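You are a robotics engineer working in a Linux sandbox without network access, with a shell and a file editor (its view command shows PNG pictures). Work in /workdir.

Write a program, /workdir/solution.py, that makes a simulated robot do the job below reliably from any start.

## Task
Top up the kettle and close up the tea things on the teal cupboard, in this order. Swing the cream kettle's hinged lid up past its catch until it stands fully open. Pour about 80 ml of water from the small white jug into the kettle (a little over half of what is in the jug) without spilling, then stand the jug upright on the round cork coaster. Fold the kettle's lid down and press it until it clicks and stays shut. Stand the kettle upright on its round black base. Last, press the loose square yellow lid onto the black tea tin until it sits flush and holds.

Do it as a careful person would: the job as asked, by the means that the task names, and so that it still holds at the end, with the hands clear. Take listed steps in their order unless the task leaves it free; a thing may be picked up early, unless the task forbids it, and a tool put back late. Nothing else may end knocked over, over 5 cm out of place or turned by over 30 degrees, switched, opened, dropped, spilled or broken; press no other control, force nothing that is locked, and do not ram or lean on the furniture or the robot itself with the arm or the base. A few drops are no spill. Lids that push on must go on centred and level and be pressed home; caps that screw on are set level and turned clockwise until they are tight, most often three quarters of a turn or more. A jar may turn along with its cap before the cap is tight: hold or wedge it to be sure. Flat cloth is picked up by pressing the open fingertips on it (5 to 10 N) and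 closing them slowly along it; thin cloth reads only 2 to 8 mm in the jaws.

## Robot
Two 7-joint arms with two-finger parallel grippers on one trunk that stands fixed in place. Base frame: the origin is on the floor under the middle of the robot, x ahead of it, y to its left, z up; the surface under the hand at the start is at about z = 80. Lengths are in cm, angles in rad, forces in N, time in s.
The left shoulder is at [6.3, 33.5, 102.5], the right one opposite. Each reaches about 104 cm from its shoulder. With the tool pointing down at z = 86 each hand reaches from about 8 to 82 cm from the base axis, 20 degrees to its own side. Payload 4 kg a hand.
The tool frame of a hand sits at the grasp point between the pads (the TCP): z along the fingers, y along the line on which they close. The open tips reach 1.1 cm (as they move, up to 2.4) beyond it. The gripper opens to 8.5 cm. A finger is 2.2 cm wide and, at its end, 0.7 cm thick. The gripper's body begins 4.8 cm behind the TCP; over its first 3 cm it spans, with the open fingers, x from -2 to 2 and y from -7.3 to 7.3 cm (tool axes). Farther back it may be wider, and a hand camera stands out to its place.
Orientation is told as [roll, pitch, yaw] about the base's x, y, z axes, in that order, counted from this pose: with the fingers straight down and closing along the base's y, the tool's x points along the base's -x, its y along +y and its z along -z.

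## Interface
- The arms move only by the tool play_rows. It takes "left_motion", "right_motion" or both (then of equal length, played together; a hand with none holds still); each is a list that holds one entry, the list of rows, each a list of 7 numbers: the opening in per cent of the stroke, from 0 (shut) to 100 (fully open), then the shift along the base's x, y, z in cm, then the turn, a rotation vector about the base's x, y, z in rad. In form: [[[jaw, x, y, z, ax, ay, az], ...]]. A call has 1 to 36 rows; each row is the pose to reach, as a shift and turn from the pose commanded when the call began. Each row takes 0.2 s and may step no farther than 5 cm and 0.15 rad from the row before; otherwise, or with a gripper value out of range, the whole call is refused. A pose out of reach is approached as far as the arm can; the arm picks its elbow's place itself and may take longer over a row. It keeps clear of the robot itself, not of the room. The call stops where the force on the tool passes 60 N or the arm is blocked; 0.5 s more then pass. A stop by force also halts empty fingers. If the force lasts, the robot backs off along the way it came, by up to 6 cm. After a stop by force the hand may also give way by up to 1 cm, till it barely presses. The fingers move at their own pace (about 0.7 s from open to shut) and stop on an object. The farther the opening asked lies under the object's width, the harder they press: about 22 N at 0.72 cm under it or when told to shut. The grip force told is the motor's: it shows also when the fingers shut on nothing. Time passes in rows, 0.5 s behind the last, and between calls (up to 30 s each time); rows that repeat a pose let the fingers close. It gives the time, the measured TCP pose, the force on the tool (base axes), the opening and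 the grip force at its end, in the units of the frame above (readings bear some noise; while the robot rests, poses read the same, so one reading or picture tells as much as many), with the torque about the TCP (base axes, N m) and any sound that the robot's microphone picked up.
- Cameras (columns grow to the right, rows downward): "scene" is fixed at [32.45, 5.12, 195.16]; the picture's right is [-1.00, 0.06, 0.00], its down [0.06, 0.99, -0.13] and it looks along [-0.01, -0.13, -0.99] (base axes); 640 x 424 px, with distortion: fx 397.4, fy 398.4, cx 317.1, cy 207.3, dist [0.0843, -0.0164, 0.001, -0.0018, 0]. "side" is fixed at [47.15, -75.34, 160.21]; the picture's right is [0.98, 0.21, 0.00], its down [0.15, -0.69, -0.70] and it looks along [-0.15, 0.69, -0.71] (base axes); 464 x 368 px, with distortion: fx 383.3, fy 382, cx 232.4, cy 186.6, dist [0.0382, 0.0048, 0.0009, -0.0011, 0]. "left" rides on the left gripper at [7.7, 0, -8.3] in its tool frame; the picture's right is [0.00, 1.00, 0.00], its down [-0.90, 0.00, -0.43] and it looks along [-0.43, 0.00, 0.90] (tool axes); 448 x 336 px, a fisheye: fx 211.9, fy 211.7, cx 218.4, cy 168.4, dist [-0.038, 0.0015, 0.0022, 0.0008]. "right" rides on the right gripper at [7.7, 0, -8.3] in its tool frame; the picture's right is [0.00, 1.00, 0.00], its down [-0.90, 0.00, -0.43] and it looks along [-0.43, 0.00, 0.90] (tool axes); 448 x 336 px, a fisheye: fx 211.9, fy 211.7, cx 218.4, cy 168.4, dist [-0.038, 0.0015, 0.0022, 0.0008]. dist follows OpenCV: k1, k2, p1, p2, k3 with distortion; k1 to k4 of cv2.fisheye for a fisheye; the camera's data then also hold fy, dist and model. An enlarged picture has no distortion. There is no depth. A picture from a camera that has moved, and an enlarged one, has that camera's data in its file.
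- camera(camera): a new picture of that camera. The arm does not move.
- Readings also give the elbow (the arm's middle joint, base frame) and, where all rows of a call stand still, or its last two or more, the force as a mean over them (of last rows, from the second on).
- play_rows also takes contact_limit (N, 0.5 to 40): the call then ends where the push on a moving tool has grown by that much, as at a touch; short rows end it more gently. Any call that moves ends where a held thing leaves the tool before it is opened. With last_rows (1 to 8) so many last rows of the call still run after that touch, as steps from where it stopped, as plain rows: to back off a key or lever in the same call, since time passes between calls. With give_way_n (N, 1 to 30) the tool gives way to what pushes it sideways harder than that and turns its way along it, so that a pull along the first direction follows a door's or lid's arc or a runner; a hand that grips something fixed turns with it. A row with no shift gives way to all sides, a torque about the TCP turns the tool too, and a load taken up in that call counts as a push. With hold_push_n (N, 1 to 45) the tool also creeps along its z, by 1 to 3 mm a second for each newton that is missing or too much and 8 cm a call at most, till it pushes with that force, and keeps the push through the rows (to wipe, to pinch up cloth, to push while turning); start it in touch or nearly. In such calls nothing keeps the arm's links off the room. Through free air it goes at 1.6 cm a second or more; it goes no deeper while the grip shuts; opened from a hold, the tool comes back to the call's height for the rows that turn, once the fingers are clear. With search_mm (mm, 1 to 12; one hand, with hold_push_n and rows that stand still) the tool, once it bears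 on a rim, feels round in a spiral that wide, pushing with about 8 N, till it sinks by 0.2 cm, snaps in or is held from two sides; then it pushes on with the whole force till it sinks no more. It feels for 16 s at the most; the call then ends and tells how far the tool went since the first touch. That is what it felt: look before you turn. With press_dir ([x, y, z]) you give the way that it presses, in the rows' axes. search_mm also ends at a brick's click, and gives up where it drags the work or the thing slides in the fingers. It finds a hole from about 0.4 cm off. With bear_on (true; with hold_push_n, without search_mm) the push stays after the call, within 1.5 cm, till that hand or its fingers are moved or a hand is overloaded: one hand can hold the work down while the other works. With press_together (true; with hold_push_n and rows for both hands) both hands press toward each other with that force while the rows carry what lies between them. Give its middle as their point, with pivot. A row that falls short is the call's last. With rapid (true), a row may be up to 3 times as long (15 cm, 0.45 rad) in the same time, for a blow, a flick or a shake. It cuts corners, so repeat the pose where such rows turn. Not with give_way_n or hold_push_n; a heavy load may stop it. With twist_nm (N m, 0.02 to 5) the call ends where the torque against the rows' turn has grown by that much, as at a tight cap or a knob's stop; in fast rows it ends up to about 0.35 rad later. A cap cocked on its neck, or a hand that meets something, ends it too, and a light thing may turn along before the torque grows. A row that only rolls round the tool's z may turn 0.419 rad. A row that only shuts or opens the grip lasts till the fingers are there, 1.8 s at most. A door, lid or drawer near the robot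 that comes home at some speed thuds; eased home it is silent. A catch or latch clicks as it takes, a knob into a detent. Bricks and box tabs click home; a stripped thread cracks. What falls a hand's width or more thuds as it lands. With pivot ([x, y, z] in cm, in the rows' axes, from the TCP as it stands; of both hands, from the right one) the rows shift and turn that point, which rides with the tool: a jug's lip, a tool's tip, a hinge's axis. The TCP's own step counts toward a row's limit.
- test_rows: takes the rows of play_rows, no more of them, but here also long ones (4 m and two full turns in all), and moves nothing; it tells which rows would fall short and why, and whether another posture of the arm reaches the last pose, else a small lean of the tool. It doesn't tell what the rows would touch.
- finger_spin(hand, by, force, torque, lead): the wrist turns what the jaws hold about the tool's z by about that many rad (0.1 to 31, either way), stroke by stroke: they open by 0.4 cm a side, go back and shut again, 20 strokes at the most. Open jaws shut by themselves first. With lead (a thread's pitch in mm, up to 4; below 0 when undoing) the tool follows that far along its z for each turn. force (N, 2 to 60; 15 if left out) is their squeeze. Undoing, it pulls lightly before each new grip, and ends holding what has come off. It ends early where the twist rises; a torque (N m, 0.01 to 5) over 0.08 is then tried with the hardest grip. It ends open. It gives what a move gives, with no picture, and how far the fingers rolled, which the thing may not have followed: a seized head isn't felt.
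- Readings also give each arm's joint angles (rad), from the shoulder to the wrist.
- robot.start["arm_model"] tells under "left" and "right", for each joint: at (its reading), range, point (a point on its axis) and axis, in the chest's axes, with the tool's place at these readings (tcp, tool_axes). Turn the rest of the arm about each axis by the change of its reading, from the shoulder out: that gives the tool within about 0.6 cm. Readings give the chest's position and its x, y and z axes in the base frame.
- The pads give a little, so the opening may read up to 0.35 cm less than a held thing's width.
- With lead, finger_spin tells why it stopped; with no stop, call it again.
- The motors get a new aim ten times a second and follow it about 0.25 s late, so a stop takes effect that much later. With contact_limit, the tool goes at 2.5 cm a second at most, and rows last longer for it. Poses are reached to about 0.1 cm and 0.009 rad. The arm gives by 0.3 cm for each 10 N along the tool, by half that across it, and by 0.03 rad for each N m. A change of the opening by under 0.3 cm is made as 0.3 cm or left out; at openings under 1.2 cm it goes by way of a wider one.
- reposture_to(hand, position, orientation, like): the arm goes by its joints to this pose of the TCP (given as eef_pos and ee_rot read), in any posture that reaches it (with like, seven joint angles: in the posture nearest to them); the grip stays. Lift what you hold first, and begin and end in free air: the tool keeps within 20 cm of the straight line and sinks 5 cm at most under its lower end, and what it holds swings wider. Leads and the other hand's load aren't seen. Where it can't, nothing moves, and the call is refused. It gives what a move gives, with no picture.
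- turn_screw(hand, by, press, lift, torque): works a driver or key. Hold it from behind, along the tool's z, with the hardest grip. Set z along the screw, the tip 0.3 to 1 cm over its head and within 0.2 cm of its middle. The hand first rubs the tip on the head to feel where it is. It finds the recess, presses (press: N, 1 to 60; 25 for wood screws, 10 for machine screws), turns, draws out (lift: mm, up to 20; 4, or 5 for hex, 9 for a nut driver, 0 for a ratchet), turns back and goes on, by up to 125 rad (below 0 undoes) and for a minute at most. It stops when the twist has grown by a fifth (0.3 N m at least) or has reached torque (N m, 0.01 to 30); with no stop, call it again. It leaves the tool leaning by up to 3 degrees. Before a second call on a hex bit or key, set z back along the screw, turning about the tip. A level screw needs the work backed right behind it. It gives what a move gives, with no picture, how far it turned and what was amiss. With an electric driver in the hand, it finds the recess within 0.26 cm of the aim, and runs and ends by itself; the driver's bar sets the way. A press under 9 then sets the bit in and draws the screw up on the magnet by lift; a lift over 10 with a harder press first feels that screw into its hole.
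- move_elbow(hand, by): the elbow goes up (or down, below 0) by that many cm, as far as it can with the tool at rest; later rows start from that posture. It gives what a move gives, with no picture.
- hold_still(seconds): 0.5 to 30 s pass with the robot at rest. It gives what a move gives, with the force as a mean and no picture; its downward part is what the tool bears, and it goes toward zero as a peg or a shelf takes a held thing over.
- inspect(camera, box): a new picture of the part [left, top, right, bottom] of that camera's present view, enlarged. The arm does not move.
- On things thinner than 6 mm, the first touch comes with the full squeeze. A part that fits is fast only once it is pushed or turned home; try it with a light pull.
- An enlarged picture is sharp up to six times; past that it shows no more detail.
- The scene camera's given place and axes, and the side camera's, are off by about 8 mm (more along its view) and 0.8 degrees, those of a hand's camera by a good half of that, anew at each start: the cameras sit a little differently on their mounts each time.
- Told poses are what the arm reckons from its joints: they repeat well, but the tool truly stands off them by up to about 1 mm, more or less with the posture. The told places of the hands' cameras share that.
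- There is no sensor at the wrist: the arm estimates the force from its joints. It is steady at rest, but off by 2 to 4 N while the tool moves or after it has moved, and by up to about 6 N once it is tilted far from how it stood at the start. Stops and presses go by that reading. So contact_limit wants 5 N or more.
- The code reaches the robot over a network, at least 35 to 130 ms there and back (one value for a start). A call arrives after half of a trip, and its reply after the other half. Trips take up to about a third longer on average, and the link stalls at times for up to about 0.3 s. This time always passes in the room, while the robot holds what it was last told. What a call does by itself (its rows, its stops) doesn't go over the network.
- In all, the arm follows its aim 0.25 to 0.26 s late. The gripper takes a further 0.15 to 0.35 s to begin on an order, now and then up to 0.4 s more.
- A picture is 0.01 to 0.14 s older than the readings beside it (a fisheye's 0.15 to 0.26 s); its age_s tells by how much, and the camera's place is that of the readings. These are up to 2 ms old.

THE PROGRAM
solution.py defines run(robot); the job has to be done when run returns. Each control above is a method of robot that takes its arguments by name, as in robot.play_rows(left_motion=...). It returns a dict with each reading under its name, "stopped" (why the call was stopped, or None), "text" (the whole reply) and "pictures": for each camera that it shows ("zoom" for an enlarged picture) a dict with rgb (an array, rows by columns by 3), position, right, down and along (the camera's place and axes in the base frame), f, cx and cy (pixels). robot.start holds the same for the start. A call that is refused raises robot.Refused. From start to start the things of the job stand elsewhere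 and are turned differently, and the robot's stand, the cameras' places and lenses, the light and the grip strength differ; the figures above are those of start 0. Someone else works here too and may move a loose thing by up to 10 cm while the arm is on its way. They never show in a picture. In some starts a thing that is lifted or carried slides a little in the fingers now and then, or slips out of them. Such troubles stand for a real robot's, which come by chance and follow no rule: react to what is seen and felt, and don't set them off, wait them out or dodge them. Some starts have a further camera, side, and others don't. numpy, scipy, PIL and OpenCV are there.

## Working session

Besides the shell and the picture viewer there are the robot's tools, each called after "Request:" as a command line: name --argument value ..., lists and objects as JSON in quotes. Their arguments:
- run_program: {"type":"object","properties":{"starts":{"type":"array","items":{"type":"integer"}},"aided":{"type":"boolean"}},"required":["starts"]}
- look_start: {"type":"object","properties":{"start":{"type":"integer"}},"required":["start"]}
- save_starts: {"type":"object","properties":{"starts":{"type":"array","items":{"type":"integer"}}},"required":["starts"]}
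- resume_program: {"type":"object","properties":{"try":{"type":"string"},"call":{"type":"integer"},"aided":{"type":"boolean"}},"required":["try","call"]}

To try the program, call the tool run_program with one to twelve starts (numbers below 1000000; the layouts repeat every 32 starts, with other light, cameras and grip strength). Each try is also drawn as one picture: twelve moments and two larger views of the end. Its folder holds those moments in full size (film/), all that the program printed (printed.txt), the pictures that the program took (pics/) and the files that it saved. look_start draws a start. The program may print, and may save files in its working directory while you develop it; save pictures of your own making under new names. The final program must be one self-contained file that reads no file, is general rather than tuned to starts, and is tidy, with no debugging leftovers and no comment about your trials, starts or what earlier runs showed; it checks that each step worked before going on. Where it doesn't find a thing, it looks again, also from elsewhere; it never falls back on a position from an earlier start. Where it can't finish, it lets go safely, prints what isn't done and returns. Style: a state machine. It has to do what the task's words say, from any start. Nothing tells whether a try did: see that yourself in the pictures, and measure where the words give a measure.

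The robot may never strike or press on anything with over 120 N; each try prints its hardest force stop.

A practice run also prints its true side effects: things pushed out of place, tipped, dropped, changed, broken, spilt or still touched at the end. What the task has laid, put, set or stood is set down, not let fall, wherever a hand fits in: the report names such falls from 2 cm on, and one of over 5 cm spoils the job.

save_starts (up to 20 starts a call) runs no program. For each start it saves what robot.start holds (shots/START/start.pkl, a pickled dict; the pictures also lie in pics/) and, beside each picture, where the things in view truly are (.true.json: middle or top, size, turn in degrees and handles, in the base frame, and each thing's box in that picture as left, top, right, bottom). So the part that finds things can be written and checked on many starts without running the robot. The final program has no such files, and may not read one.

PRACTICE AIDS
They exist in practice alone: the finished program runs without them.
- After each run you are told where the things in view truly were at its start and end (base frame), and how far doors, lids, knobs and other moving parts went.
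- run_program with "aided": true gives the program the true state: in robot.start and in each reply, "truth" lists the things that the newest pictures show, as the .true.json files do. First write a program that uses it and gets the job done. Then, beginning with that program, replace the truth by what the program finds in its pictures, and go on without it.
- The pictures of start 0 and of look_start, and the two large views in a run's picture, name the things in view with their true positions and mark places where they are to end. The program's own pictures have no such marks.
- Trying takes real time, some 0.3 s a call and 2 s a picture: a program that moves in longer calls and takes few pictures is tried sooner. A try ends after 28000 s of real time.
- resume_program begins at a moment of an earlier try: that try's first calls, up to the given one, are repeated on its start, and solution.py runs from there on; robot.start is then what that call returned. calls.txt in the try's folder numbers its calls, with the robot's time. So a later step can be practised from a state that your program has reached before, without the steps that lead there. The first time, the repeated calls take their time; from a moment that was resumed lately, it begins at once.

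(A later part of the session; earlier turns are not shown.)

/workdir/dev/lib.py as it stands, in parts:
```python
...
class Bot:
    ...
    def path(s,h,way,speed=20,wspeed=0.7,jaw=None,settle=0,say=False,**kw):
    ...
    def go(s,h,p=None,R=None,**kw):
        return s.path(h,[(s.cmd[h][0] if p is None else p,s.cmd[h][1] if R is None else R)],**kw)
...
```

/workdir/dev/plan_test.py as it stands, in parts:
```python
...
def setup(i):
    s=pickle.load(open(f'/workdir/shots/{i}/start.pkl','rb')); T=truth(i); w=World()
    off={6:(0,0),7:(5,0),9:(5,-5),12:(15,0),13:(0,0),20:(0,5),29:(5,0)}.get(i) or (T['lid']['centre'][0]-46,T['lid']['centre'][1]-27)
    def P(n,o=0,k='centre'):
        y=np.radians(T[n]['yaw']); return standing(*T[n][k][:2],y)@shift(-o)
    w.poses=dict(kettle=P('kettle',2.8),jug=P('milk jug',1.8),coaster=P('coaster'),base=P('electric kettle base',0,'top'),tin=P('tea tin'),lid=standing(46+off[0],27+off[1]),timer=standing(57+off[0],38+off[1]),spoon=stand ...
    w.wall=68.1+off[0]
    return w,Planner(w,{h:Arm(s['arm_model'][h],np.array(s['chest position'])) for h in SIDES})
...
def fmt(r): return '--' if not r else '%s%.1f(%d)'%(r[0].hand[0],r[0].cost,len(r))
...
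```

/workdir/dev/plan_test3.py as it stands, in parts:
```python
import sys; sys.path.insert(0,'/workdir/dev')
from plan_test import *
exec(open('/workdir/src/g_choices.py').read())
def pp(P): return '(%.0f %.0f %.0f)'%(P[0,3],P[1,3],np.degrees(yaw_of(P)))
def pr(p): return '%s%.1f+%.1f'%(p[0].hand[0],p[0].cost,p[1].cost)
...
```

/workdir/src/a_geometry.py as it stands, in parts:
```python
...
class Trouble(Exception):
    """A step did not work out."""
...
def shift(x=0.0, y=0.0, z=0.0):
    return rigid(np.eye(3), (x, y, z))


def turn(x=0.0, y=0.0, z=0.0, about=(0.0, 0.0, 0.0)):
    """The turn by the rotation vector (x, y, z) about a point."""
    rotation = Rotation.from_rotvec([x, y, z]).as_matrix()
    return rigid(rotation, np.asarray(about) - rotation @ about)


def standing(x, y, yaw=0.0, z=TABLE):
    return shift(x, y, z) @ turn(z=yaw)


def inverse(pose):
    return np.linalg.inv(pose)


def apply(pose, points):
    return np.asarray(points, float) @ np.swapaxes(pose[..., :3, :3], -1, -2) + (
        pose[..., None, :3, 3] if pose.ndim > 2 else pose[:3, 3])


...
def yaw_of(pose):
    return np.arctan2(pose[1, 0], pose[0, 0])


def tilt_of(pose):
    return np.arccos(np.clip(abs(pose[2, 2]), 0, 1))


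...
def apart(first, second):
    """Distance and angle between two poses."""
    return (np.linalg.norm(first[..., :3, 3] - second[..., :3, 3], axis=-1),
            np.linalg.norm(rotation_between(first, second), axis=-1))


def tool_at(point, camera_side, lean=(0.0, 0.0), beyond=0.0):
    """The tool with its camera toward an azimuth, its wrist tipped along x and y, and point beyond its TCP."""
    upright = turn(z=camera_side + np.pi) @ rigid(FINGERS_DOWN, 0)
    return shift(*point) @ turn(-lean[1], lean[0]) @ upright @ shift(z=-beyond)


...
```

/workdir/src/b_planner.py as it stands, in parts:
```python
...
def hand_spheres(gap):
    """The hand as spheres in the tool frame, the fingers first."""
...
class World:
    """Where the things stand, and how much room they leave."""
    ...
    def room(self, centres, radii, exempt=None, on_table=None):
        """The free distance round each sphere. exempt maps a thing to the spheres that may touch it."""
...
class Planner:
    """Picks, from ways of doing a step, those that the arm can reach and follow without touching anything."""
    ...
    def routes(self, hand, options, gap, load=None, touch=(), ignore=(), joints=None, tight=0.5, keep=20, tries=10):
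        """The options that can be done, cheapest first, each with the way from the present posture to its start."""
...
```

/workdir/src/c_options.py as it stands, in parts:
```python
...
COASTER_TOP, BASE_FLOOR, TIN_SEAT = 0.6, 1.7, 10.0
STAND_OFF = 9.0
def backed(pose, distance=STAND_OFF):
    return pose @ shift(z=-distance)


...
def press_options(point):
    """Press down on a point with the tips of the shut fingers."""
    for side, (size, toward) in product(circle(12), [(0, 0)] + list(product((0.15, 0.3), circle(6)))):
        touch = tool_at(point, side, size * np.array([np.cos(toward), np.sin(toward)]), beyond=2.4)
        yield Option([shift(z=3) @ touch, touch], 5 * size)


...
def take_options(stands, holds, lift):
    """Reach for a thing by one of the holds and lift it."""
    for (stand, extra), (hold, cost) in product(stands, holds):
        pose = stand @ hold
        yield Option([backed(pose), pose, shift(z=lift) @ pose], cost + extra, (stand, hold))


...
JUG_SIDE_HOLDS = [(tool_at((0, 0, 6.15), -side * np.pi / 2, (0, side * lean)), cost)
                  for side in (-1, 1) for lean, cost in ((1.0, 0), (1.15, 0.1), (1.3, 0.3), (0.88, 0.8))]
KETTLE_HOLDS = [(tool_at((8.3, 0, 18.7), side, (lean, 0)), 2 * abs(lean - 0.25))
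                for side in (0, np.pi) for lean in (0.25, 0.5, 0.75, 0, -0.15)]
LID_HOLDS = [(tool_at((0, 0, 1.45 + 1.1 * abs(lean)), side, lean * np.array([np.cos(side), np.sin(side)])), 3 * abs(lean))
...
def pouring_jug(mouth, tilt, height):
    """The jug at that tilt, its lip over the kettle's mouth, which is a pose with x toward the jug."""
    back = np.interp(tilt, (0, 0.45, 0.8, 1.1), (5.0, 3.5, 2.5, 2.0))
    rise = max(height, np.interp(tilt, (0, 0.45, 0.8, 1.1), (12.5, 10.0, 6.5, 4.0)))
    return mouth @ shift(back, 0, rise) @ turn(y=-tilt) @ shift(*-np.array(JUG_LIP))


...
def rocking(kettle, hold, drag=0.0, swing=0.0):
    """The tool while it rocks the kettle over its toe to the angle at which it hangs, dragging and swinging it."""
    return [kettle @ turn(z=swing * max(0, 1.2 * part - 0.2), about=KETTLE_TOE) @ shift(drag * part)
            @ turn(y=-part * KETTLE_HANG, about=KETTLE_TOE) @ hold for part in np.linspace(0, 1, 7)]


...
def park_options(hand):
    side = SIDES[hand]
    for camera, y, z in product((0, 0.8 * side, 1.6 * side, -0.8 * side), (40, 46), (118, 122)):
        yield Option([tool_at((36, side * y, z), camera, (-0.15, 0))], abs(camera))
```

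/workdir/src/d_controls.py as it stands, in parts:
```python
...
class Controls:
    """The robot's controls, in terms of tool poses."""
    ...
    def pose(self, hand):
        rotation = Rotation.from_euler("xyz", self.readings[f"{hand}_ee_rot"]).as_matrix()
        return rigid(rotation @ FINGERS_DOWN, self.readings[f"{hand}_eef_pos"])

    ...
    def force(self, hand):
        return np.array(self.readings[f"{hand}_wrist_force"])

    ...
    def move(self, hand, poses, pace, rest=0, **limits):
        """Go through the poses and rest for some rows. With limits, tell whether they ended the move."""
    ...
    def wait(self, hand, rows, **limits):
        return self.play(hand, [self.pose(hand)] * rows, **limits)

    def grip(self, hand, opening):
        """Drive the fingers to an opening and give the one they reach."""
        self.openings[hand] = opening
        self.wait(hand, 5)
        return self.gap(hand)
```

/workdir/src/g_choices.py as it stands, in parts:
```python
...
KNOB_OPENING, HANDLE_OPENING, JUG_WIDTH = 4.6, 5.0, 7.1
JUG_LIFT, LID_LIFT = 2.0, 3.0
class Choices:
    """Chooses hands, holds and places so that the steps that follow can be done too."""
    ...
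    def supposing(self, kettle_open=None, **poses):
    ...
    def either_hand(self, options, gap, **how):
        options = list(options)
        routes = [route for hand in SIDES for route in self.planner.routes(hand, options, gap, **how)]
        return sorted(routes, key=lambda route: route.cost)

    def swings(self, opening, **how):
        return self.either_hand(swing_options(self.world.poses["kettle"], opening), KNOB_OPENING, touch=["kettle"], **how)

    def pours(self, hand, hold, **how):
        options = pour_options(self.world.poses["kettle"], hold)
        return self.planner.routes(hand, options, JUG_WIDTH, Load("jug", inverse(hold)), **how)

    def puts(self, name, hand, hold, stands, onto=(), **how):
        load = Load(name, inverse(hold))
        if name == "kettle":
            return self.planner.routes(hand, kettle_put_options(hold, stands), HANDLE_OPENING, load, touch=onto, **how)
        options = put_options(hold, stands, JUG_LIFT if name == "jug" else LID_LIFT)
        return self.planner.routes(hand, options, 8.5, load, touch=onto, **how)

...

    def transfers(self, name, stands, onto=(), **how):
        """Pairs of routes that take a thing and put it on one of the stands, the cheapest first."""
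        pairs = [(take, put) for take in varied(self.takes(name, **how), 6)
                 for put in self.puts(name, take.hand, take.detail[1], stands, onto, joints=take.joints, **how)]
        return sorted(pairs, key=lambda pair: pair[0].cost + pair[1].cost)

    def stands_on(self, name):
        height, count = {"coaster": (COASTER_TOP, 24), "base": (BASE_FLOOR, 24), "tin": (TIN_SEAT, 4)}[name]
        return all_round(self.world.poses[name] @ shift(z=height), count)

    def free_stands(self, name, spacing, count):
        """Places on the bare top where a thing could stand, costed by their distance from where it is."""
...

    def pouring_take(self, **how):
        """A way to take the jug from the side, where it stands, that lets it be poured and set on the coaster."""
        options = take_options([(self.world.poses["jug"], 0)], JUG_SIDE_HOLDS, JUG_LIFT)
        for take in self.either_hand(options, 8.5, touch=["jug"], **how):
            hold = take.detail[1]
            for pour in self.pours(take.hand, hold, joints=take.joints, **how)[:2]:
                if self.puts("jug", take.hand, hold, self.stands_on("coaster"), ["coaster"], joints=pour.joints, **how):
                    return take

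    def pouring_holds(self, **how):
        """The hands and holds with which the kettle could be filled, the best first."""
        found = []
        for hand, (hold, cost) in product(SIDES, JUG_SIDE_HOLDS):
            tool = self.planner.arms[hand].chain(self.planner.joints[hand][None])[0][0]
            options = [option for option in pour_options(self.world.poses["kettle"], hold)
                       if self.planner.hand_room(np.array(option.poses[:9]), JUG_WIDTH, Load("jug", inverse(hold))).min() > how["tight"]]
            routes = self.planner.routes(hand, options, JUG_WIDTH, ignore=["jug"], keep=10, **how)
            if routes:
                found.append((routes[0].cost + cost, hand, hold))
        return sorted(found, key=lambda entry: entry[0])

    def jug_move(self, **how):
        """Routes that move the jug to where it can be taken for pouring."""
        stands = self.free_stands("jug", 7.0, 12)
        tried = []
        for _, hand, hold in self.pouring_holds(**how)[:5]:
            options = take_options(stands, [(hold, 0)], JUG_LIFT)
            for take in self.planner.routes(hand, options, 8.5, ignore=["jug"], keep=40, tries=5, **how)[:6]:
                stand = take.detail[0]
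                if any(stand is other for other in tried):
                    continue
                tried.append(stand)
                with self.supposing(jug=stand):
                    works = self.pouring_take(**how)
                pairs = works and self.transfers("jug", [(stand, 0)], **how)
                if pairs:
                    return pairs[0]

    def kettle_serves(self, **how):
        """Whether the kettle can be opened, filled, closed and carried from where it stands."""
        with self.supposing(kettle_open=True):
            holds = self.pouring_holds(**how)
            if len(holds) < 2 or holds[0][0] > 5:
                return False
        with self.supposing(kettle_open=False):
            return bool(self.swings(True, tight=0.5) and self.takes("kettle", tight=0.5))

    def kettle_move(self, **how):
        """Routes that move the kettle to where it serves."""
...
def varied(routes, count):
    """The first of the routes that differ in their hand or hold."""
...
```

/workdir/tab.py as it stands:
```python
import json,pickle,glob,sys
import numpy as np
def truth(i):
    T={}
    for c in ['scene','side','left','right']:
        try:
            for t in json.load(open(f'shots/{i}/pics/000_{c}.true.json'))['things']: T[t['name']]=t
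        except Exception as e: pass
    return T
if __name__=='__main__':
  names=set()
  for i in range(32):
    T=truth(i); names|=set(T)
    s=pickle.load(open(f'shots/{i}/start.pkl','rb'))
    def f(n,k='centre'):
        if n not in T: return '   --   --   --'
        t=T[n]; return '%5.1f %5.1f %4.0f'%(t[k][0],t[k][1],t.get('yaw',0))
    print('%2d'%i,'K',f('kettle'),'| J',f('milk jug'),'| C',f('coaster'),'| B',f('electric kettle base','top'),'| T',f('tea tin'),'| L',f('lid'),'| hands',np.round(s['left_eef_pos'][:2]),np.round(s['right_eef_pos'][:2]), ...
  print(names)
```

```bash
cd /workdir; cat > dev/dbg2.py <<'E'
import sys; sys.path.insert(0,'/workdir/dev')
from plan_test import *
exec(open('/workdir/src/g_choices.py').read())
def pp(P): return '(%.0f %.0f %.0f)'%(P[0,3],P[1,3],np.degrees(yaw_of(P)))
for i in map(int,sys.argv[1:]):
    w,pl=setup(i); c=Choices(w,pl); w.kettle_open=True
    for h in SIDES: pl.joints[h]=pl.routes(h,park_options(h),8.5)[0].joints
    print(i,{k:pp(v) for k,v in w.poses.items() if k in('kettle','jug','coaster','tin')})
    stands=c.free_stands('jug',7.,12); print(len(stands))
    for cost,hand,hold in c.pouring_holds(tight=.8)[:4]:
        k=[id(x[0]) for x in JUG_SIDE_HOLDS].index(id(hold))
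        tk=pl.routes(hand,take_options(stands,[(hold,0)],2),8.5,ignore=['jug'],keep=40,tries=5,tight=.8); print(' ',hand,k,'%.1f'%cost,len(tk))
        for t in tk[:4]:
            p=c.pours(hand,hold,joints=t.joints,tight=.8); q=p and c.puts('jug',hand,hold,c.stands_on('coaster'),['coaster'],joints=p[0].joints,tight=.8)
            print('     ',pp(t.detail[0]),'%.1f'%t.cost,t.joints.round(1),'pour',fmt(p),'put',fmt(q),'move',len(c.transfers('jug',[(t.detail[0],0)],tight=.8)))
E
OMP_NUM_THREADS=1 python dev/dbg2.py 1 20
```

```text
1 {'kettle': '(46 -17 90)', 'jug': '(39 4 12)', 'coaster': '(32 20 61)', 'tin': '(61 14 -126)'}
179
  right 4 2.9 8
      (44 5 90) 2.3 [ 0.9  0.8 -0.6  2.   1.7  1.3 -2.6] pour r4.8(2) put -- move 2
      (44 12 90) 2.5 [ 0.8  1.  -0.8  1.8  1.8  1.5 -2.5] pour r6.1(1) put r2.1(1) move 5
      (39 4 60) 2.8 [ 1.   1.  -0.7  1.6  1.3  1.7 -2.7] pour -- put -- move 6
      (44 12 120) 3.4 [ 0.7  0.8 -0.5  2.2  2.3  1.  -2.6] pour r6.1(1) put -- move 6
  right 5 3.6 3
      (44 5 60) 4.9 [ 1.   1.1 -0.6  1.5  1.4  1.8 -2.6] pour -- put -- move 6
      (58 -30 150) 5.9 [-0.3  0.9  0.4  1.9 -1.5  1.4  2.7] pour -- put -- move 0
      (30 -23 180) 6.2 [ 1.7 -1.9  1.4  2.4  0.9  1.   0.8] pour r3.5(10) put -- move 6
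  right 6 4.2 5
      (44 12 90) 2.9 [ 1.1  1.  -0.4  1.8  1.8  1.6 -2.7] pour -- put -- move 5
      (51 5 60) 3.8 [ 1.   1.1 -0.3  1.4  1.5  1.7 -2.5] pour -- put -- move 4
      (51 5 90) 5.3 [ 0.8  1.1 -0.6  2.   2.1  1.7 -2.7] pour -- put -- move 6
      (30 -23 -150) 6.3 [ 2.1 -1.4  2.1  2.   0.1  1.2  2. ] pour r3.3(10) put -- move 2
  right 2 4.5 2
      (30 -23 0) 6.5 [ 1.6 -1.5  2.   2.3  0.2  0.7  1.8] pour r4.3(8) put -- move 5
      (58 -30 -30) 6.9 [-0.3  1.   0.4  1.9 -1.6  1.6  2.8] pour -- put -- move 0
20 {'kettle': '(53 -1 95)', 'jug': '(32 2 -45)', 'coaster': '(35 19 46)', 'tin': '(62 26 -10)'}
204
  right 4 3.3 16
      (30 5 -150) 1.1 [ 0.3  0.7 -0.2  2.  -1.1  1.   2.6] pour r4.0(2) put r1.9(1) move 6
      (32 2 -150) 1.3 [ 0.2  0.8 -0.2  2.  -1.1  1.   2.6] pour r4.0(2) put r1.6(1) move 6
      (30 -2 -150) 1.6 [ 0.1  0.7 -0.1  2.1 -1.   1.1  2.7] pour r4.0(2) put r1.7(2) move 6
      (30 -9 -120) 2.1 [ 0.1  0.8 -0.2  1.7 -0.5  1.4  2.6] pour r3.9(2) put r2.3(2) move 6
  right 5 3.4 16
      (30 -2 -150) 2.1 [ 0.1  0.8 -0.1  2.1 -1.1  1.2  2.8] pour r3.7(6) put -- move 6
      (30 5 -150) 2.2 [ 0.2  0.8 -0.2  2.  -1.2  1.1  2.8] pour r3.7(6) put -- move 6
      (32 2 -150) 2.3 [ 0.2  0.9 -0.2  2.  -1.1  1.2  2.8] pour r3.7(6) put -- move 6
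      (37 -9 -150) 2.5 [-0.1  0.9 -0.1  1.8 -0.9  1.3  2.7] pour r3.6(6) put -- move 6
  right 6 3.7 8
      (32 2 -150) 2.8 [ 0.1  1.  -0.2  1.9 -1.2  1.3  2.8] pour r3.5(6) put -- move 6
      (30 5 -150) 2.8 [ 0.2  1.  -0.2  2.  -1.2  1.2  2.9] pour r3.5(6) put -- move 6
      (37 -9 -150) 2.8 [-0.1  1.  -0.1  1.8 -0.9  1.4  2.8] pour r3.1(6) put -- move 5
      (30 -16 -150) 3.9 [ 2.2 -1.4  2.   2.   0.1  1.   1.9] pour r3.3(6) put r2.4(1) move 5
  right 2 4.8 9
      (32 2 30) 2.8 [ 0.1  1.  -0.2  1.9 -1.2  1.3  2.8] pour -- put -- move 6
      (30 5 30) 2.8 [ 0.2  1.  -0.2  2.  -1.2  1.2  2.9] pour -- put -- move 6
      (37 -9 30) 2.8 [-0.1  1.  -0.1  1.8 -0.9  1.4  2.8] pour -- put -- move 5
      (37 -16 30) 4.6 [-0.2  1.  -0.1  1.8 -0.8  1.5  2.8] pour -- put -- move 6
```

```bash
cd /workdir; cat > dev/dbg3.py <<'E'
import sys; sys.path.insert(0,'/workdir/dev')
from plan_test import *
exec(open('/workdir/src/g_choices.py').read())
def pp(P): return '(%.0f %.0f %.0f)'%(P[0,3],P[1,3],np.degrees(yaw_of(P)))
for i in map(int,sys.argv[1:]):
    w,pl=setup(i); c=Choices(w,pl)
    for h in SIDES: pl.joints[h]=pl.routes(h,park_options(h),8.5)[0].joints
    print(i,w.wall,{k:pp(v) for k,v in w.poses.items() if k in('kettle','jug','base','tin')})
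    K=w.poses['kettle']
    for side in (0,np.pi):
      for lean in (-.45,-.3,-.15,0,.25):
        hold=tool_at((8.3,0,18.7),side,(lean,0)); rock=rocking(K,hold); P=np.array([backed(rock[0],6)]+rock+[shift(z=3.5)@rock[-1]])
        sp=hand_spheres(5); rr=w.room(apply(P,sp[:,:3]),sp[:,3])[:,4:]; a,b=np.unravel_index(rr.argmin(),rr.shape)
        print('  ',round(side),lean,'room %.1f'%rr.min(),a,sp[4+b].round(1),[np.linalg.norm(P[:,:3,3]-31*P[:,:3,2]-pl.arms[h].shoulder,axis=1).round()[[0,1,-2,-1]] for h in SIDES],fmt(c.either_hand([Option(P)],5,touch=['kettle'],tight=.3)))
E
OMP_NUM_THREADS=1 python dev/dbg3.py 7 12
```

```text
7 73.1 {'kettle': '(59 -5 27)', 'jug': '(35 6 0)', 'base': '(58 -38 -105)', 'tin': '(67 17 -47)'}
   0 -0.45 room 1.3 1 [-3.9 -1.2 -9.5  1.6] [array([68., 67., 61., 62.]), array([60., 60., 36., 38.])] r1.9(2)
   0 -0.3 room 0.9 1 [ 8.   0.  -9.8  2. ] [array([71., 69., 62., 63.]), array([65., 64., 41., 43.])] r2.3(2)
   0 -0.15 room -0.6 1 [ 8.   0.  -9.8  2. ] [array([74., 72., 64., 65.]), array([71., 69., 45., 47.])] --
   0 0 room -2.0 0 [ 8.   0.  -9.8  2. ] [array([76., 74., 65., 67.]), array([76., 73., 50., 52.])] --
   0 0.25 room -6.7 0 [  0.    0.  -31.    5.6] [array([81., 78., 68., 70.]), array([84., 80., 58., 60.])] --
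   3 -0.45 room -0.7 1 [ 8.   0.  -9.8  2. ] [array([68., 67., 61., 62.]), array([60., 60., 36., 38.])] --
   3 -0.3 room 0.9 1 [ 8.   0.  -9.8  2. ] [array([71., 69., 62., 63.]), array([65., 64., 41., 43.])] l2.7(1)
   3 -0.15 room 2.4 1 [ 8.   0.  -9.8  2. ] [array([74., 72., 64., 65.]), array([71., 69., 45., 47.])] --
   3 0 room 1.5 0 [-3.9 -1.2 -9.5  1.6] [array([76., 74., 65., 67.]), array([76., 73., 50., 52.])] --
   3 0.25 room -6.7 0 [  0.    0.  -31.    5.6] [array([81., 78., 68., 70.]), array([84., 80., 58., 60.])] --
12 83.1 {'kettle': '(61 -5 0)', 'jug': '(54 9 76)', 'base': '(68 -28 43)', 'tin': '(75 11 -107)'}
   0 -0.45 room 1.3 1 [-3.9 -1.2 -9.5  1.6] [array([68., 67., 50., 52.]), array([63., 62., 43., 45.])] r1.8(2)
   0 -0.3 room 2.6 1 [ 0.  -4.9 -5.2  1.7] [array([72., 71., 53., 55.]), array([67., 66., 47., 48.])] r0.8(2)
   0 -0.15 room 3.1 1 [ 0.  -4.9 -5.2  1.7] [array([77., 75., 57., 58.]), array([72., 71., 50., 52.])] r1.9(1)
   0 0 room 3.3 1 [ 0.  -1.8 -6.9  2.1] [array([81., 79., 60., 62.]), array([77., 75., 54., 56.])] --
   0 0.25 room -1.3 0 [  0.    0.  -31.    5.6] [array([88., 85., 66., 68.]), array([84., 81., 61., 63.])] --
   3 -0.45 room -0.7 1 [ 8.   0.  -9.8  2. ] [array([68., 67., 50., 52.]), array([63., 62., 43., 45.])] --
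   3 -0.3 room 0.9 1 [ 8.   0.  -9.8  2. ] [array([72., 71., 53., 55.]), array([67., 66., 47., 48.])] r2.2(1)
   3 -0.15 room 2.4 1 [ 8.   0.  -9.8  2. ] [array([77., 75., 57., 58.]), array([72., 71., 50., 52.])] r2.2(1)
   3 0 room 3.3 1 [ 0.  -1.8 -6.9  2.1] [array([81., 79., 60., 62.]), array([77., 75., 54., 56.])] --
   3 0.25 room -1.3 0 [  0.    0.  -31.    5.6] [array([88., 85., 66., 68.]), array([84., 81., 61., 63.])] --
```

```bash
cd /workdir; python - <<'E'
s=open('src/c_options.py').read()
s=s.replace('''KETTLE_HOLDS = [(tool_at((8.3, 0, 18.7), side, (lean, 0)), 2 * abs(lean - 0.25))
                for side in (0, np.pi) for lean in (0.25, 0.5, 0.75, 0, -0.15)]''','''KETTLE_HOLDS = [(tool_at((8.3, 0, 18.7), side, (lean, 0)), 2 * abs(lean - 0.25))
                for side in (0, np.pi) for lean in (0.25, 0.5, 0.75, 0, -0.2, -0.4)]''')
open('src/c_options.py','w').write(s)
s=open('src/g_choices.py').read()
s=s.replace("varied(self.takes(name, **how), 6)","varied(self.takes(name, keep=60, **how), 10)").replace("def transfers(self, name, stands, onto=(), **how):","def transfers(self, name, stands, onto=(), keep=20, **how):").replace("joints=take.joints, **how)]\n        return sorted(pairs","joints=take.joints, keep=keep, **how)]\n        return sorted(pairs")
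a=s.index("    def pouring_take"); b=s.index("    def pouring_holds")
s=s[:a]+'''    def pouring_take(self, **how):
        """A way to take the jug from the side, where it stands, from which it can be poured."""
        options = take_options([(self.world.poses["jug"], 0)], JUG_SIDE_HOLDS, JUG_LIFT)
        found = []
        for take in self.either_hand(options, 8.5, touch=["jug"], **how):
            hold = take.detail[1]
            pours = self.pours(take.hand, hold, joints=take.joints, **how)
            if len(pours) > 1:
                direct = self.puts("jug", take.hand, hold, self.stands_on("coaster"), ["coaster"], joints=pours[0].joints)
                found.append(take._replace(cost=take.cost + pours[0].cost + (direct[0].cost if direct else 4)))
        return min(found, key=lambda take: take.cost, default=None)

'''+s[b:]
a=s.index("    def jug_move"); b=s.index("    def kettle_serves")
s=s[:a]+'''    def jug_move(self, **how):
        """Routes that move the jug to where it can be taken for pouring."""
        stands = self.free_stands("jug", 7.0, 12)
        tried, found = [], []
        for _, hand, hold in self.pouring_holds(**how):
            options = take_options(stands, [(hold, 0)], JUG_LIFT)
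            takes = self.planner.routes(hand, options, 8.5, ignore=["jug"], keep=60, tries=5, **how)
            for stand in [take.detail[0] for take in takes if id(take.detail[0]) not in tried][:3]:
                tried.append(id(stand))
                with self.supposing(jug=stand):
                    take = self.pouring_take(**how)
                pairs = take and self.transfers("jug", [(stand, 0)], **how)
                if pairs:
                    found.append((take.cost + pairs[0][0].cost + pairs[0][1].cost, pairs[0]))
            if len(found) >= 4:
                break
        return min(found, key=lambda entry: entry[0], default=(0, None))[1]

'''+s[b:]
open('src/g_choices.py','w').write(s)
E
cat > src/h_job.py <<'E'
# ----------------------------------------------------------------------------- the job

POUR_ML = 80.0


class Job:
    """The states of the job. Each does its step, checks it and gives the name of the state that follows."""

    def __init__(self, robot):
        chest = np.array(robot.start["chest position"])
        self.world = World()
        self.planner = Planner(self.world, {hand: Arm(robot.start["arm_model"][hand], chest) for hand in SIDES})
        self.controls = Controls(robot, self.planner)
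        self.choices = Choices(self.world, self.planner)
        self.eyes = Eyes(self.world, self.planner, self.controls)
        self.hand = self.held = self.hold = self.taken_from = None
        self.first_fill, self.poured = None, 0.0

    # ------------------------------------------------------------------------- shared moves

    @staticmethod
    def insist(search, what):
        """The result of a search, which tries other detours each time."""
        for _ in range(4):
            found = search()
            if found:
                return found[0] if isinstance(found, list) else found
        raise Trouble(f"found no way to {what}")

    def park(self, hand):
        route = self.insist(lambda: self.planner.routes(hand, park_options(hand), self.controls.gap(hand), tries=16), "park")
        self.controls.openings[hand] = 8.5
        self.controls.move(hand, route.way, BRISK)
        self.controls.call("move_elbow", hand=hand, by=30)

    def reach(self, route, name, opening):
        """Go to the start of a route, look at the thing from there and give the route's poses as they then fit."""
        self.hand = route.hand
        self.controls.openings[route.hand] = opening
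        expected = self.world.poses[name]
        self.controls.move(route.hand, route.way, BRISK, rest=1)
        seen = self.eyes.refine(name, route.hand)
        distance, angle = apart(expected, seen)
        if distance > 1.5 or angle > 0.2:
            raise Trouble(f"the {name} is no longer where it was")
        return seen @ inverse(expected) @ np.array(route.poses)

    def seize(self, poses, widths, what):
        """Go in along the poses and shut the fingers on something of the expected width."""
        self.controls.move(self.hand, poses[:1], GENTLE)
        if self.controls.move(self.hand, poses[1:], GENTLE, rest=1, contact_limit=9):
            raise Trouble(f"the hand met something on its way to the {what}")
        if not widths[0] < self.controls.grip(self.hand, 0) < widths[1]:
            raise Trouble(f"the fingers did not close on the {what}")

    def let_go(self, opening, distance):
        self.controls.grip(self.hand, opening)
        self.held = None
        self.controls.move(self.hand, [backed(self.controls.pose(self.hand), distance)], GENTLE)

    def take(self, name, route, widths):
        """Pick a thing up and find out how it lies in the hand."""
        poses = self.reach(route, name, HANDLE_OPENING if name == "kettle" else 8.5)
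        self.seize(poses[:2], widths, name)
        self.held, self.hold, self.taken_from = name, route.detail[1], self.world.poses[name]
        self.controls.move(self.hand, poses[2:], GENTLE, rest=3)
        self.check_hold()

    def check_hold(self):
        self.hold = self.eyes.hold_on(self.held, self.hand, self.hold)

    def put(self, stands, onto=None):
        """Carry the held thing to one of the stands, set it down there and let go."""
        name, hand = self.held, self.hand
        route = self.insist(lambda: self.choices.puts(name, hand, self.hold, stands, [onto] if onto else [], tight=0.2),
                            f"set the {name} down")
        self.controls.move(hand, route.way, STEADY, rest=3)
        stand = route.detail
        if onto:
            expected = self.world.poses[onto]
            stand = self.eyes.refine(onto, hand) @ inverse(expected) @ stand
            if apart(stand, route.detail)[0] > 1.5:
                raise Trouble(f"the {onto} is no longer where it was")
        self.check_hold()
        if name == "kettle":
            rock = rocking(stand, self.hold)[::-1]
            self.controls.move(hand, [shift(z=0.8) @ rock[0]], GENTLE)
            self.controls.move(hand, rock, CREEP, rest=2)
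        else:
            self.controls.move(hand, [shift(z=0.8) @ stand @ self.hold], GENTLE, rest=1)
            self.controls.move(hand, [shift(z=-0.15) @ stand @ self.hold], CREEP, rest=1)
        self.world.poses[name] = stand
        self.let_go(HANDLE_OPENING if name == "kettle" else 8.5, 6 if name != "jug" else STAND_OFF)

    def press(self, point, force, name):
        """Press down on a point with the shut fingers."""
        route = self.insist(lambda: self.choices.either_hand(press_options(point), 0, touch=name, tight=0.2), "press")
        self.hand = route.hand
        self.controls.openings[route.hand] = 0
        self.controls.move(route.hand, route.way, BRISK)
        self.controls.move(route.hand, [shift(z=0.3) @ route.poses[1]], GENTLE)
        self.controls.wait(route.hand, 15, hold_push_n=force, press_dir=[0, 0, -1])
        self.controls.move(route.hand, [shift(z=3) @ route.poses[0]], GENTLE)

    # ------------------------------------------------------------------------- states

    def survey(self):
        self.eyes.survey()
        for hand in SIDES:
            self.park(hand)
        return "arrange_kettle"

    def arrange_kettle(self):
        if self.choices.kettle_serves(tight=1.0):
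            return "open_lid"
        take, put = self.insist(lambda: self.choices.kettle_move(tight=1.0), "bring the kettle within reach")
        self.take("kettle", take, (1.9, 2.8))
        self.put([(put.detail, 0)])
        self.eyes.refine("kettle", self.hand)
        self.park(self.hand)
        return "open_lid"

    def open_lid(self):
        route = self.insist(lambda: self.choices.swings(True, tight=0.3), "swing the lid")
        poses = self.reach(route, "kettle", KNOB_OPENING)
        self.seize(poses[:2], (1.9, 2.8), "knob")
        self.world.kettle_open = True
        self.controls.move(self.hand, poses[2:-1], GENTLE, rest=2)
        self.let_go(KNOB_OPENING, 5)
        if not self.eyes.lid_stands_open(self.hand):
            raise Trouble("the kettle's lid does not stand open")
        self.park(self.hand)
        return "arrange_jug"

    def arrange_jug(self):
        if self.choices.pouring_take(tight=0.8):
            return "take_jug"
        take, put = self.insist(lambda: self.choices.jug_move(tight=0.8), "turn the jug for pouring")
        self.take("jug", take, (5.6, 6.7))
        self.put([(put.detail, 0)])
        self.eyes.refine("jug", self.hand)
        self.park(self.hand)
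        return "take_jug"

    def take_jug(self):
        self.take("jug", self.insist(lambda: self.choices.pouring_take(tight=0.4), "take the jug"), (6.4, 7.6))
        return "pour"

    def pour(self):
        hand = self.hand
        route = self.insist(lambda: self.choices.pours(hand, self.hold, tight=0.3, tries=16), "bring the jug over the kettle")
        mouth, height = route.detail
        self.controls.move(hand, route.way, STEADY, rest=3)
        self.check_hold()
        self.first_fill = self.eyes.water(hand, self.hold)
        tilt = tilt_that_keeps(self.first_fill - POUR_ML)
        onset = tilt_that_keeps(self.first_fill) - 0.1

        def swing(first, last, pace, rest):
            poses = [pouring_jug(mouth, angle, height) @ self.hold for angle in np.linspace(first, last, 12)]
            self.controls.move(hand, poses, pace, rest)

        swing(0, onset, GENTLE, 0)
        swing(onset, tilt, (0.5, 0.015), 10)
        swing(tilt, 0, GENTLE, 3)
        return "set_jug"

    def set_jug(self):
        stands = self.choices.stands_on("coaster")
        if self.choices.puts("jug", self.hand, self.hold, stands, ["coaster"], tries=20):
            self.put(stands, "coaster")
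        else:
            self.put([(self.taken_from, 0)])
        self.eyes.refine("jug", self.hand)
        self.park(self.hand)
        return "centre_jug"

    def centre_jug(self):
        if apart(self.world.poses["jug"], self.world.poses["coaster"] @ shift(z=COASTER_TOP))[0] < 1.3:
            return "close_lid"
        stands = self.choices.stands_on("coaster")
        take, _ = self.insist(lambda: self.choices.transfers("jug", stands, ["coaster"]), "move the jug to the coaster")
        self.take("jug", take, (5.6, 6.7))
        return "set_jug"

    def close_lid(self):
        route = self.insist(lambda: self.choices.swings(False, tight=0.3), "swing the lid")
        poses = self.reach(route, "kettle", KNOB_OPENING)
        self.seize(poses[:2], (1.9, 2.8), "knob")
        self.world.kettle_open = False
        clicks = self.controls.clicks
        self.controls.move(self.hand, poses[2:-1], GENTLE, rest=2)
        print("clicks after arc", self.controls.clicks - clicks, self.eyes.truth["kettle lid"]["now"], self.controls.force(self.hand))
        self.controls.wait(self.hand, 10, hold_push_n=15, press_dir=[0, 0, -1])
        print("clicks after press", self.controls.clicks - clicks)
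        self.let_go(KNOB_OPENING, 5)
        self.park(self.hand)
        return "move_kettle"

    def move_kettle(self):
        stands = self.choices.stands_on("base")
        take, _ = self.insist(lambda: self.choices.transfers("kettle", stands, ["base"], tight=0.3), "carry the kettle")
        self.take("kettle", take, (1.9, 2.8))
        self.put(stands, "base")
        self.eyes.refine("kettle", self.hand)
        self.park(self.hand)
        return "set_lid"

    def set_lid(self):
        stands = self.choices.stands_on("tin")
        take, _ = self.insist(lambda: self.choices.transfers("lid", stands, ["tin"], tight=0.2), "carry the yellow lid")
        self.take("lid", take, (7.8, 8.35))
        self.put(stands, "tin")
        self.eyes.refine("lid", self.hand)
        return "press_lid"

    def press_lid(self):
        self.press(apply(self.world.poses["lid"], (0, 0, 1.8)), 35, ["lid", "tin"])
        self.eyes.refine("lid", self.hand)
        self.park(self.hand)
        return "done"


def run(robot):
    job, state = Job(robot), "survey"
    while state != "done":
        state = getattr(job, state)()
E
cat > src/e_water.py <<'E'
# ----------------------------------------------------------------------------- the water in the jug

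# The jug's outside: heights and radii.
JUG_PROFILE = ((0, 1.25, 2.25, 3.0, 3.75, 4.5, 6.25, 7.25, 8.25, 9.0, 10), (2.7, 3.1, 3.43, 3.64, 3.73, 3.67, 3.29, 3.05, 2.94, 2.99, 3.1))
JUG_WALL, JUG_FLOOR, JUG_SILL = 0.3, 0.5, (-3.7, 9.9)


def inner_radius(height):
    return np.interp(height, *JUG_PROFILE) - JUG_WALL


def volume_under(point, tilt):
    """The ml that the tilted jug holds under the level plane through a point (x, z) of it."""
    heights = np.linspace(JUG_FLOOR, 10, 400)
    radii = inner_radius(heights)
    edge = np.clip((point[0] + (point[1] - heights) / np.tan(max(tilt, 1e-6))) / radii, -1, 1)
    return (radii ** 2 * (np.arccos(-edge) + edge * np.sqrt(1 - edge ** 2))).mean() * (10 - JUG_FLOOR)


def tilt_that_keeps(volume):
    tilts = np.linspace(np.pi / 2, 0.5, 60)
    return np.interp(volume, [volume_under(JUG_SILL, tilt) for tilt in tilts], tilts)


E
cat > dev/aided.py <<'E'
# development stand-in for the Eyes, working from the truth
import pickle, time
np.set_printoptions(precision=2,suppress=True,linewidth=200)
def pp(P): return '(%.1f %.1f %.1f y%.0f t%.0f)'%(P[0,3],P[1,3],P[2,3],np.degrees(yaw_of(P)),np.degrees(tilt_of(P)))
NAMES=dict(kettle=('kettle',(2.8,0,9.8)),jug=('milk jug',(1.8,0,5)),coaster=('coaster',(0,0,.3)),base=('kettle base',(0,0,1.13)),tin=('tea tin',(0,0,5.63)),lid=('lid',(0,0,.9)),timer=('kitchen timer',(0,0,1.7)),spoon=('teaspoon',(0,0,.7)),plug=('kettle plug',(0,0,0)))
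def true_pose(T,name):
    n,c=NAMES[name]
    if name=='base' and 'electric kettle base' in T: return standing(*T['electric kettle base']['top'][:2])
    if n not in T: return None
    t=T[n]; P=shift(*t['centre'])@turn(z=np.radians(t['yaw']) if name not in('coaster','base','plug') else 0)
    if name=='kettle': P=P@turn(y=-np.radians(t['tilt']))
    return P@shift(*-np.array(c))
class TruthEyes:
    def __init__(s,world,planner,controls):
        s.world,s.planner,s.c=world,planner,controls; s.truth={t['name']:t for t in controls.robot.start['truth']}; s.n=0
        call=controls.call
        def spy(control,**a):
            r=call(control,**a)
            for t in r.get('truth') or []:
                o=s.truth.get(t['name']); s.truth[t['name']]=t
            for l in r['text'].split('\n'):
                if not l.startswith(('left_','right_','chest','time_s','truth')) and 'joints allow' not in l and 'so far' not in l and control not in('camera','inspect') and l.strip(): print('     ~',control,l[:150])
            return r
        controls.call=spy
    def shot(s,cam,tag=None):
        p=s.c.call('camera',camera=cam)['pictures'][cam]
        if tag:
            pickle.dump(dict(cam=cam,pic=p,tag=tag,tools={h:s.c.pose(h) for h in SIDES},gap={h:s.c.gap(h) for h in SIDES},truth=dict(s.truth)),open('pic%03d_%s.pkl'%(s.n,tag),'wb')); s.n+=1
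    def survey(s):
        s.world.wall=68.1+OFFSET(s.truth)[0]; o=OFFSET(s.truth)
        s.world.poses.update(lid=standing(46+o[0],27+o[1]),timer=standing(57+o[0],38+o[1]),spoon=standing(35+o[0],37+o[1]),plug=standing(68.3+o[0],-46+o[1],0,98))
        for n in NAMES:
            P=true_pose(s.truth,n)
            if P is not None and n!='plug': s.world.poses[n]=P
    def refine(s,name,hand):
        s.shot(hand,name); P=true_pose(s.truth,name); d,a=apart(P,s.world.poses[name])
        print('   see',name,pp(P),'off %.2f %.0f'%(d,np.degrees(a)),'tilt',s.truth.get(NAMES[name][0],{}).get('tilt'),'t',s.c.readings['time_s']); s.world.poses[name]=P; return P
    def hold_on(s,name,hand,hold):
        s.shot(hand,'held'+name); P=true_pose(s.truth,name); E=s.c.pose(hand)@inverse(hold); c=NAMES[name][1]
        print('   held',name,'centre off',apply(P,c)-apply(E,c),'yaw %.0f'%np.degrees(yaw_of(inverse(E)@P)),'tilt',s.truth[NAMES[name][0]]['tilt'],'gap',s.c.gap(hand),'F',s.c.force(hand))
        return inverse(P)@s.c.pose(hand)
    def lid_stands_open(s,hand):
        s.shot(hand,'open'); print('   lid',s.truth['kettle lid']['now']); return s.truth['kettle lid']['now']>78
    def water(s,hand,hold): return 150.
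def OFFSET(T):
    for n,p in(('lid',(46,27)),('kitchen timer',(57,38)),('teaspoon',(35,37)),('kettle plug',(66.8,-46))):
        if n in T: return np.array(T[n]['centre'][:2])-p
    return np.zeros(2)
E
cat > build.sh <<'E'
#!/bin/bash
# build.sh [dev files...] : concatenates the sources, then any development add-ons
cd /workdir; cat src/[a-z]_*.py "$@" > solution.py; python -m py_compile solution.py && wc -l solution.py
E
chmod +x build.sh
cat > dev/run_aided.py <<'E'
Eyes=TruthEyes
def run(robot):
    job, state = Job(robot), "survey"
    while state != "done":
        t=time.process_time(); print('==',state,job.controls.readings['time_s'],flush=True)
        try: state = getattr(job, state)()
        except Trouble as e: print('TROUBLE',e); break
    job.eyes.shot('scene')
E
./build.sh dev/aided.py dev/run_aided.py
```

```text
970 solution.py
```

Request:
run_program --starts '[16,14]' --aided true

```text
start 16: the program ran to its end; ended at 240 s after 87 calls; force stops 0; side effects: none; picture: runs/015_start16/film.png
truly, at the start (base frame, cm): kettle lid middle [39.8, -8.2, 99.9], turned to -0.0 degrees (shut 0.0, open 82.0); milk jug middle [44.7, 8.9, 85.0], turned 43.0 degrees; kettle middle [39.5, -11.0, 89.8], turned -96.0 degrees; coaster middle [31.5, 24.9, 80.3], turned 87.0 degrees; electric kettle base top [52.5, -35.1, 81.7], turned -177.0 degrees; tea tin middle [60.0, 0.9, 85.6], turned -3.0 degrees; kettle switch middle [29.6, -12.4, 82.2], turned to -0.0 degrees (shut 0.0, open 14.0); lid middle [46.0, 27.0, 80.9], turned 0.0 degrees
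truly, at the end (base frame, cm): kettle lid middle [54.2, -35.6, 101.8], turned to -0.0 degrees (shut 0.0, open 82.0); milk jug middle [30.0, 25.8, 85.6], turned 150.0 degrees; kettle middle [55.4, -38.4, 91.8], turned -60.0 degrees; coaster middle [31.5, 24.9, 80.3], turned 87.0 degrees; electric kettle base top [54.2, -35.4, 81.7], turned -166.0 degrees; tea tin middle [60.0, 0.9, 85.6], turned -3.0 degrees; kettle plug middle [66.8, -46.0, 98.0], turned -91.0 degrees; kettle cord middle [56.9, -42.5, 85.4]; kettle switch middle [48.1, -45.7, 84.7], turned to 0.0 degrees (shut 0.0, open 14.0); kettle base middle [54.2, -35.4, 81.1], turned 104.0 degrees; teaspoon middle [35.0, 37.0, 80.7], turned 10.0 degrees; teapot middle [39.6, 75.0, 91.9], turned 0.0 degrees; dial middle [57.0, 38.0, 84.8], turned to 0.0 degrees (shut 0.0, open 355.0); lid middle [46.0, 27.0, 80.9], turned 0.0 degrees; kitchen timer middle [57.0, 38.0, 81.7], turned -90.0 degrees
truly, parts that move: kettle lid turns from 0 (shut) to 82 (open) degrees: -0 at the start, -0 to 82 on the way, -0 at the end; kettle switch turns from 0 (shut) to 14 (open) degrees: -0 at the start, -0 to -0 on the way, 0 at the end; dial turns from 0 (shut) to 355 (open) degrees: 0 at the start, 0 to 0 on the way, 0 at the end; left tea cupboard door turns from 0 (shut) to 108 (open) degrees: 0 at the start, 0 to 0 on the way, 0 at the end
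== survey 0.0
     ~ move_elbow left hand out of reach, approached as far as the arm can: row 1
     ~ move_elbow right hand out of reach, approached as far as the arm can: row 1
== arrange_kettle 18.6
== open_lid 18.6
   see kettle (39.8 -8.2 80.0 y-96 t0) off 0.00 0 tilt 0 t 30.1
   lid 81.9
     ~ move_elbow right hand out of reach, approached as far as the arm can: row 1
== arrange_jug 50.8
   see jug (43.4 7.7 80.0 y43 t0) off 0.00 0 tilt 0 t 72.0
   held jug centre off [ 0.07  0.07 -0.02] yaw -0 tilt 0 gap 6.16 F [-0.1  0.8 -4.8]
   held jug centre off [-0.01 -0.04  0.05] yaw 0 tilt 1 gap 6.16 F [ 0.  -0.3 -2.8]
   see jug (37.3 12.0 80.0 y150 t0) off 0.04 0 tilt 0 t 97.3
     ~ move_elbow right hand out of reach, approached as far as the arm can: row 1
== take_jug 105.7
   see jug (37.3 12.0 80.0 y150 t0) off 0.00 0 tilt 0 t 114.0
   held jug centre off [-0.01  0.03 -0.03] yaw 0 tilt 0 gap 7.06 F [-0.1 -0.2 -4.4]
== pour 124.2
   held jug centre off [-0.    0.02  0.07] yaw -0 tilt 0 gap 7.06 F [-0.2  1.5 -3.3]
== set_jug 151.6
   see coaster (31.5 24.9 80.0 y0 t0) off 0.00 0 tilt 0 t 157.4
   held jug centre off [-0.03 -0.01 -0.01] yaw -0 tilt 0 gap 7.06 F [-0.5 -0.7 -1. ]
   see jug (31.6 24.9 80.6 y150 t0) off 0.06 0 tilt 0 t 166.2
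     ~ move_elbow left hand out of reach, approached as far as the arm can: row 1
== centre_jug 173.5
== close_lid 173.5
   see kettle (39.8 -8.2 80.0 y-96 t0) off 0.00 0 tilt 0 t 177.8
     ~ play_rows heard: click
clicks after arc 1 0.3 [ 1.3 -2.4  0.7]
clicks after press 1
     ~ move_elbow right hand out of reach, approached as far as the arm can: row 1
== move_kettle 200.4
   see kettle (39.8 -8.1 80.0 y-96 t0) off 0.10 0 tilt 0 t 206.7
   held kettle centre off [0.03 0.32 0.02] yaw -0 tilt 28 gap 2.38 F [ -1.   -0.8 -15.9]
   see base (52.5 -35.1 80.0 y0 t0) off 0.00 0 tilt 0 t 222.7
   held kettle centre off [-0.01  0.14 -0.02] yaw 0 tilt 30 gap 2.38 F [ -0.2   0.3 -14. ]
TROUBLE the right hand did not get where it should (it fell short)

start 14: the program ran to its end; ended at 133 s after 45 calls; force stops 0; side effects: none; picture: runs/015_start14/film.png
truly, at the start (base frame, cm): kettle lid middle [45.3, -14.6, 99.9], turned to -0.0 degrees (shut 0.0, open 82.0); milk jug middle [31.5, 3.7, 85.0], turned 143.0 degrees; kettle middle [42.5, -14.5, 89.8], turned -179.0 degrees; coaster middle [48.7, 4.0, 80.3], turned 5.0 degrees; electric kettle base top [45.1, -43.1, 81.7], turned 91.0 degrees; tea tin middle [62.9, 19.0, 85.6], turned 75.0 degrees; kettle switch middle [39.9, -4.9, 82.2], turned to -0.0 degrees (shut 0.0, open 14.0); lid middle [46.0, 27.0, 80.9], turned 0.0 degrees
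truly, at the end (base frame, cm): kettle lid middle [49.6, -11.8, 105.6], turned to 81.8 degrees (shut 0.0, open 82.0); milk jug middle [31.7, 2.8, 85.0], turned 145.0 degrees; kettle middle [47.7, -13.0, 89.8], turned 30.0 degrees; coaster middle [48.7, 4.0, 80.3], turned 5.0 degrees; electric kettle base top [45.1, -43.1, 81.7], turned 91.0 degrees; tea tin middle [62.9, 19.0, 85.6], turned 75.0 degrees; kettle switch middle [54.7, -20.1, 82.2], turned to 0.0 degrees (shut 0.0, open 14.0); lid middle [46.0, 27.0, 80.9], turned 0.0 degrees; kettle plug middle [66.8, -46.0, 98.0], turned -90.0 degrees; kettle cord middle [56.2, -40.4, 86.4]; teaspoon middle [35.0, 37.0, 80.7], turned 10.0 degrees; kettle base middle [45.1, -43.1, 81.1], turned 1.0 degrees
truly, parts that move: kettle lid turns from 0 (shut) to 82 (open) degrees: -0 at the start, -0 to 82 on the way, 81.8 at the end; kettle switch turns from 0 (shut) to 14 (open) degrees: -0 at the start, -0 to -0 on the way, 0 at the end; dial turns from 0 (shut) to 355 (open) degrees: 0 at the start, 0 to 0 on the way, 0 at the end
== survey 0.0
     ~ move_elbow left hand out of reach, approached as far as the arm can: row 1
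     ~ move_elbow right hand out of reach, approached as far as the arm can: row 1
== arrange_kettle 18.2
   see kettle (45.3 -14.5 80.0 y-179 t0) off 0.00 0 tilt 0 t 40.0
   held kettle centre off [ 0.28 -0.02 -0.05] yaw -0 tilt 28 gap 2.35 F [ -1.5  -0.2 -15.4]
   held kettle centre off [ 0.14  0.08 -0.06] yaw 1 tilt 31 gap 2.35 F [  0.1   0.4 -13.8]
   see kettle (45.3 -14.4 80.0 y30 t0) off 0.06 0 tilt 0 t 76.5
     ~ move_elbow right hand out of reach, approached as far as the arm can: row 1
== open_lid 80.7
   see kettle (45.3 -14.4 80.0 y30 t0) off 0.00 0 tilt 0 t 83.9
   lid 81.8
     ~ move_elbow right hand out of reach, approached as far as the arm can: row 1
== arrange_jug 101.9
   see jug (32.9 2.6 80.0 y143 t0) off 0.00 0 tilt 0 t 120.5
   held jug centre off [ 0.25 -0.16 -2.15] yaw -0 tilt 0 gap 6.19 F [-0.5 -0.5 -2.8]
     ~ play_rows stopped in row 5 (left hand): the held thing left the tool; the commanded pose is now the measured one
TROUBLE the thing slipped out of the fingers
```

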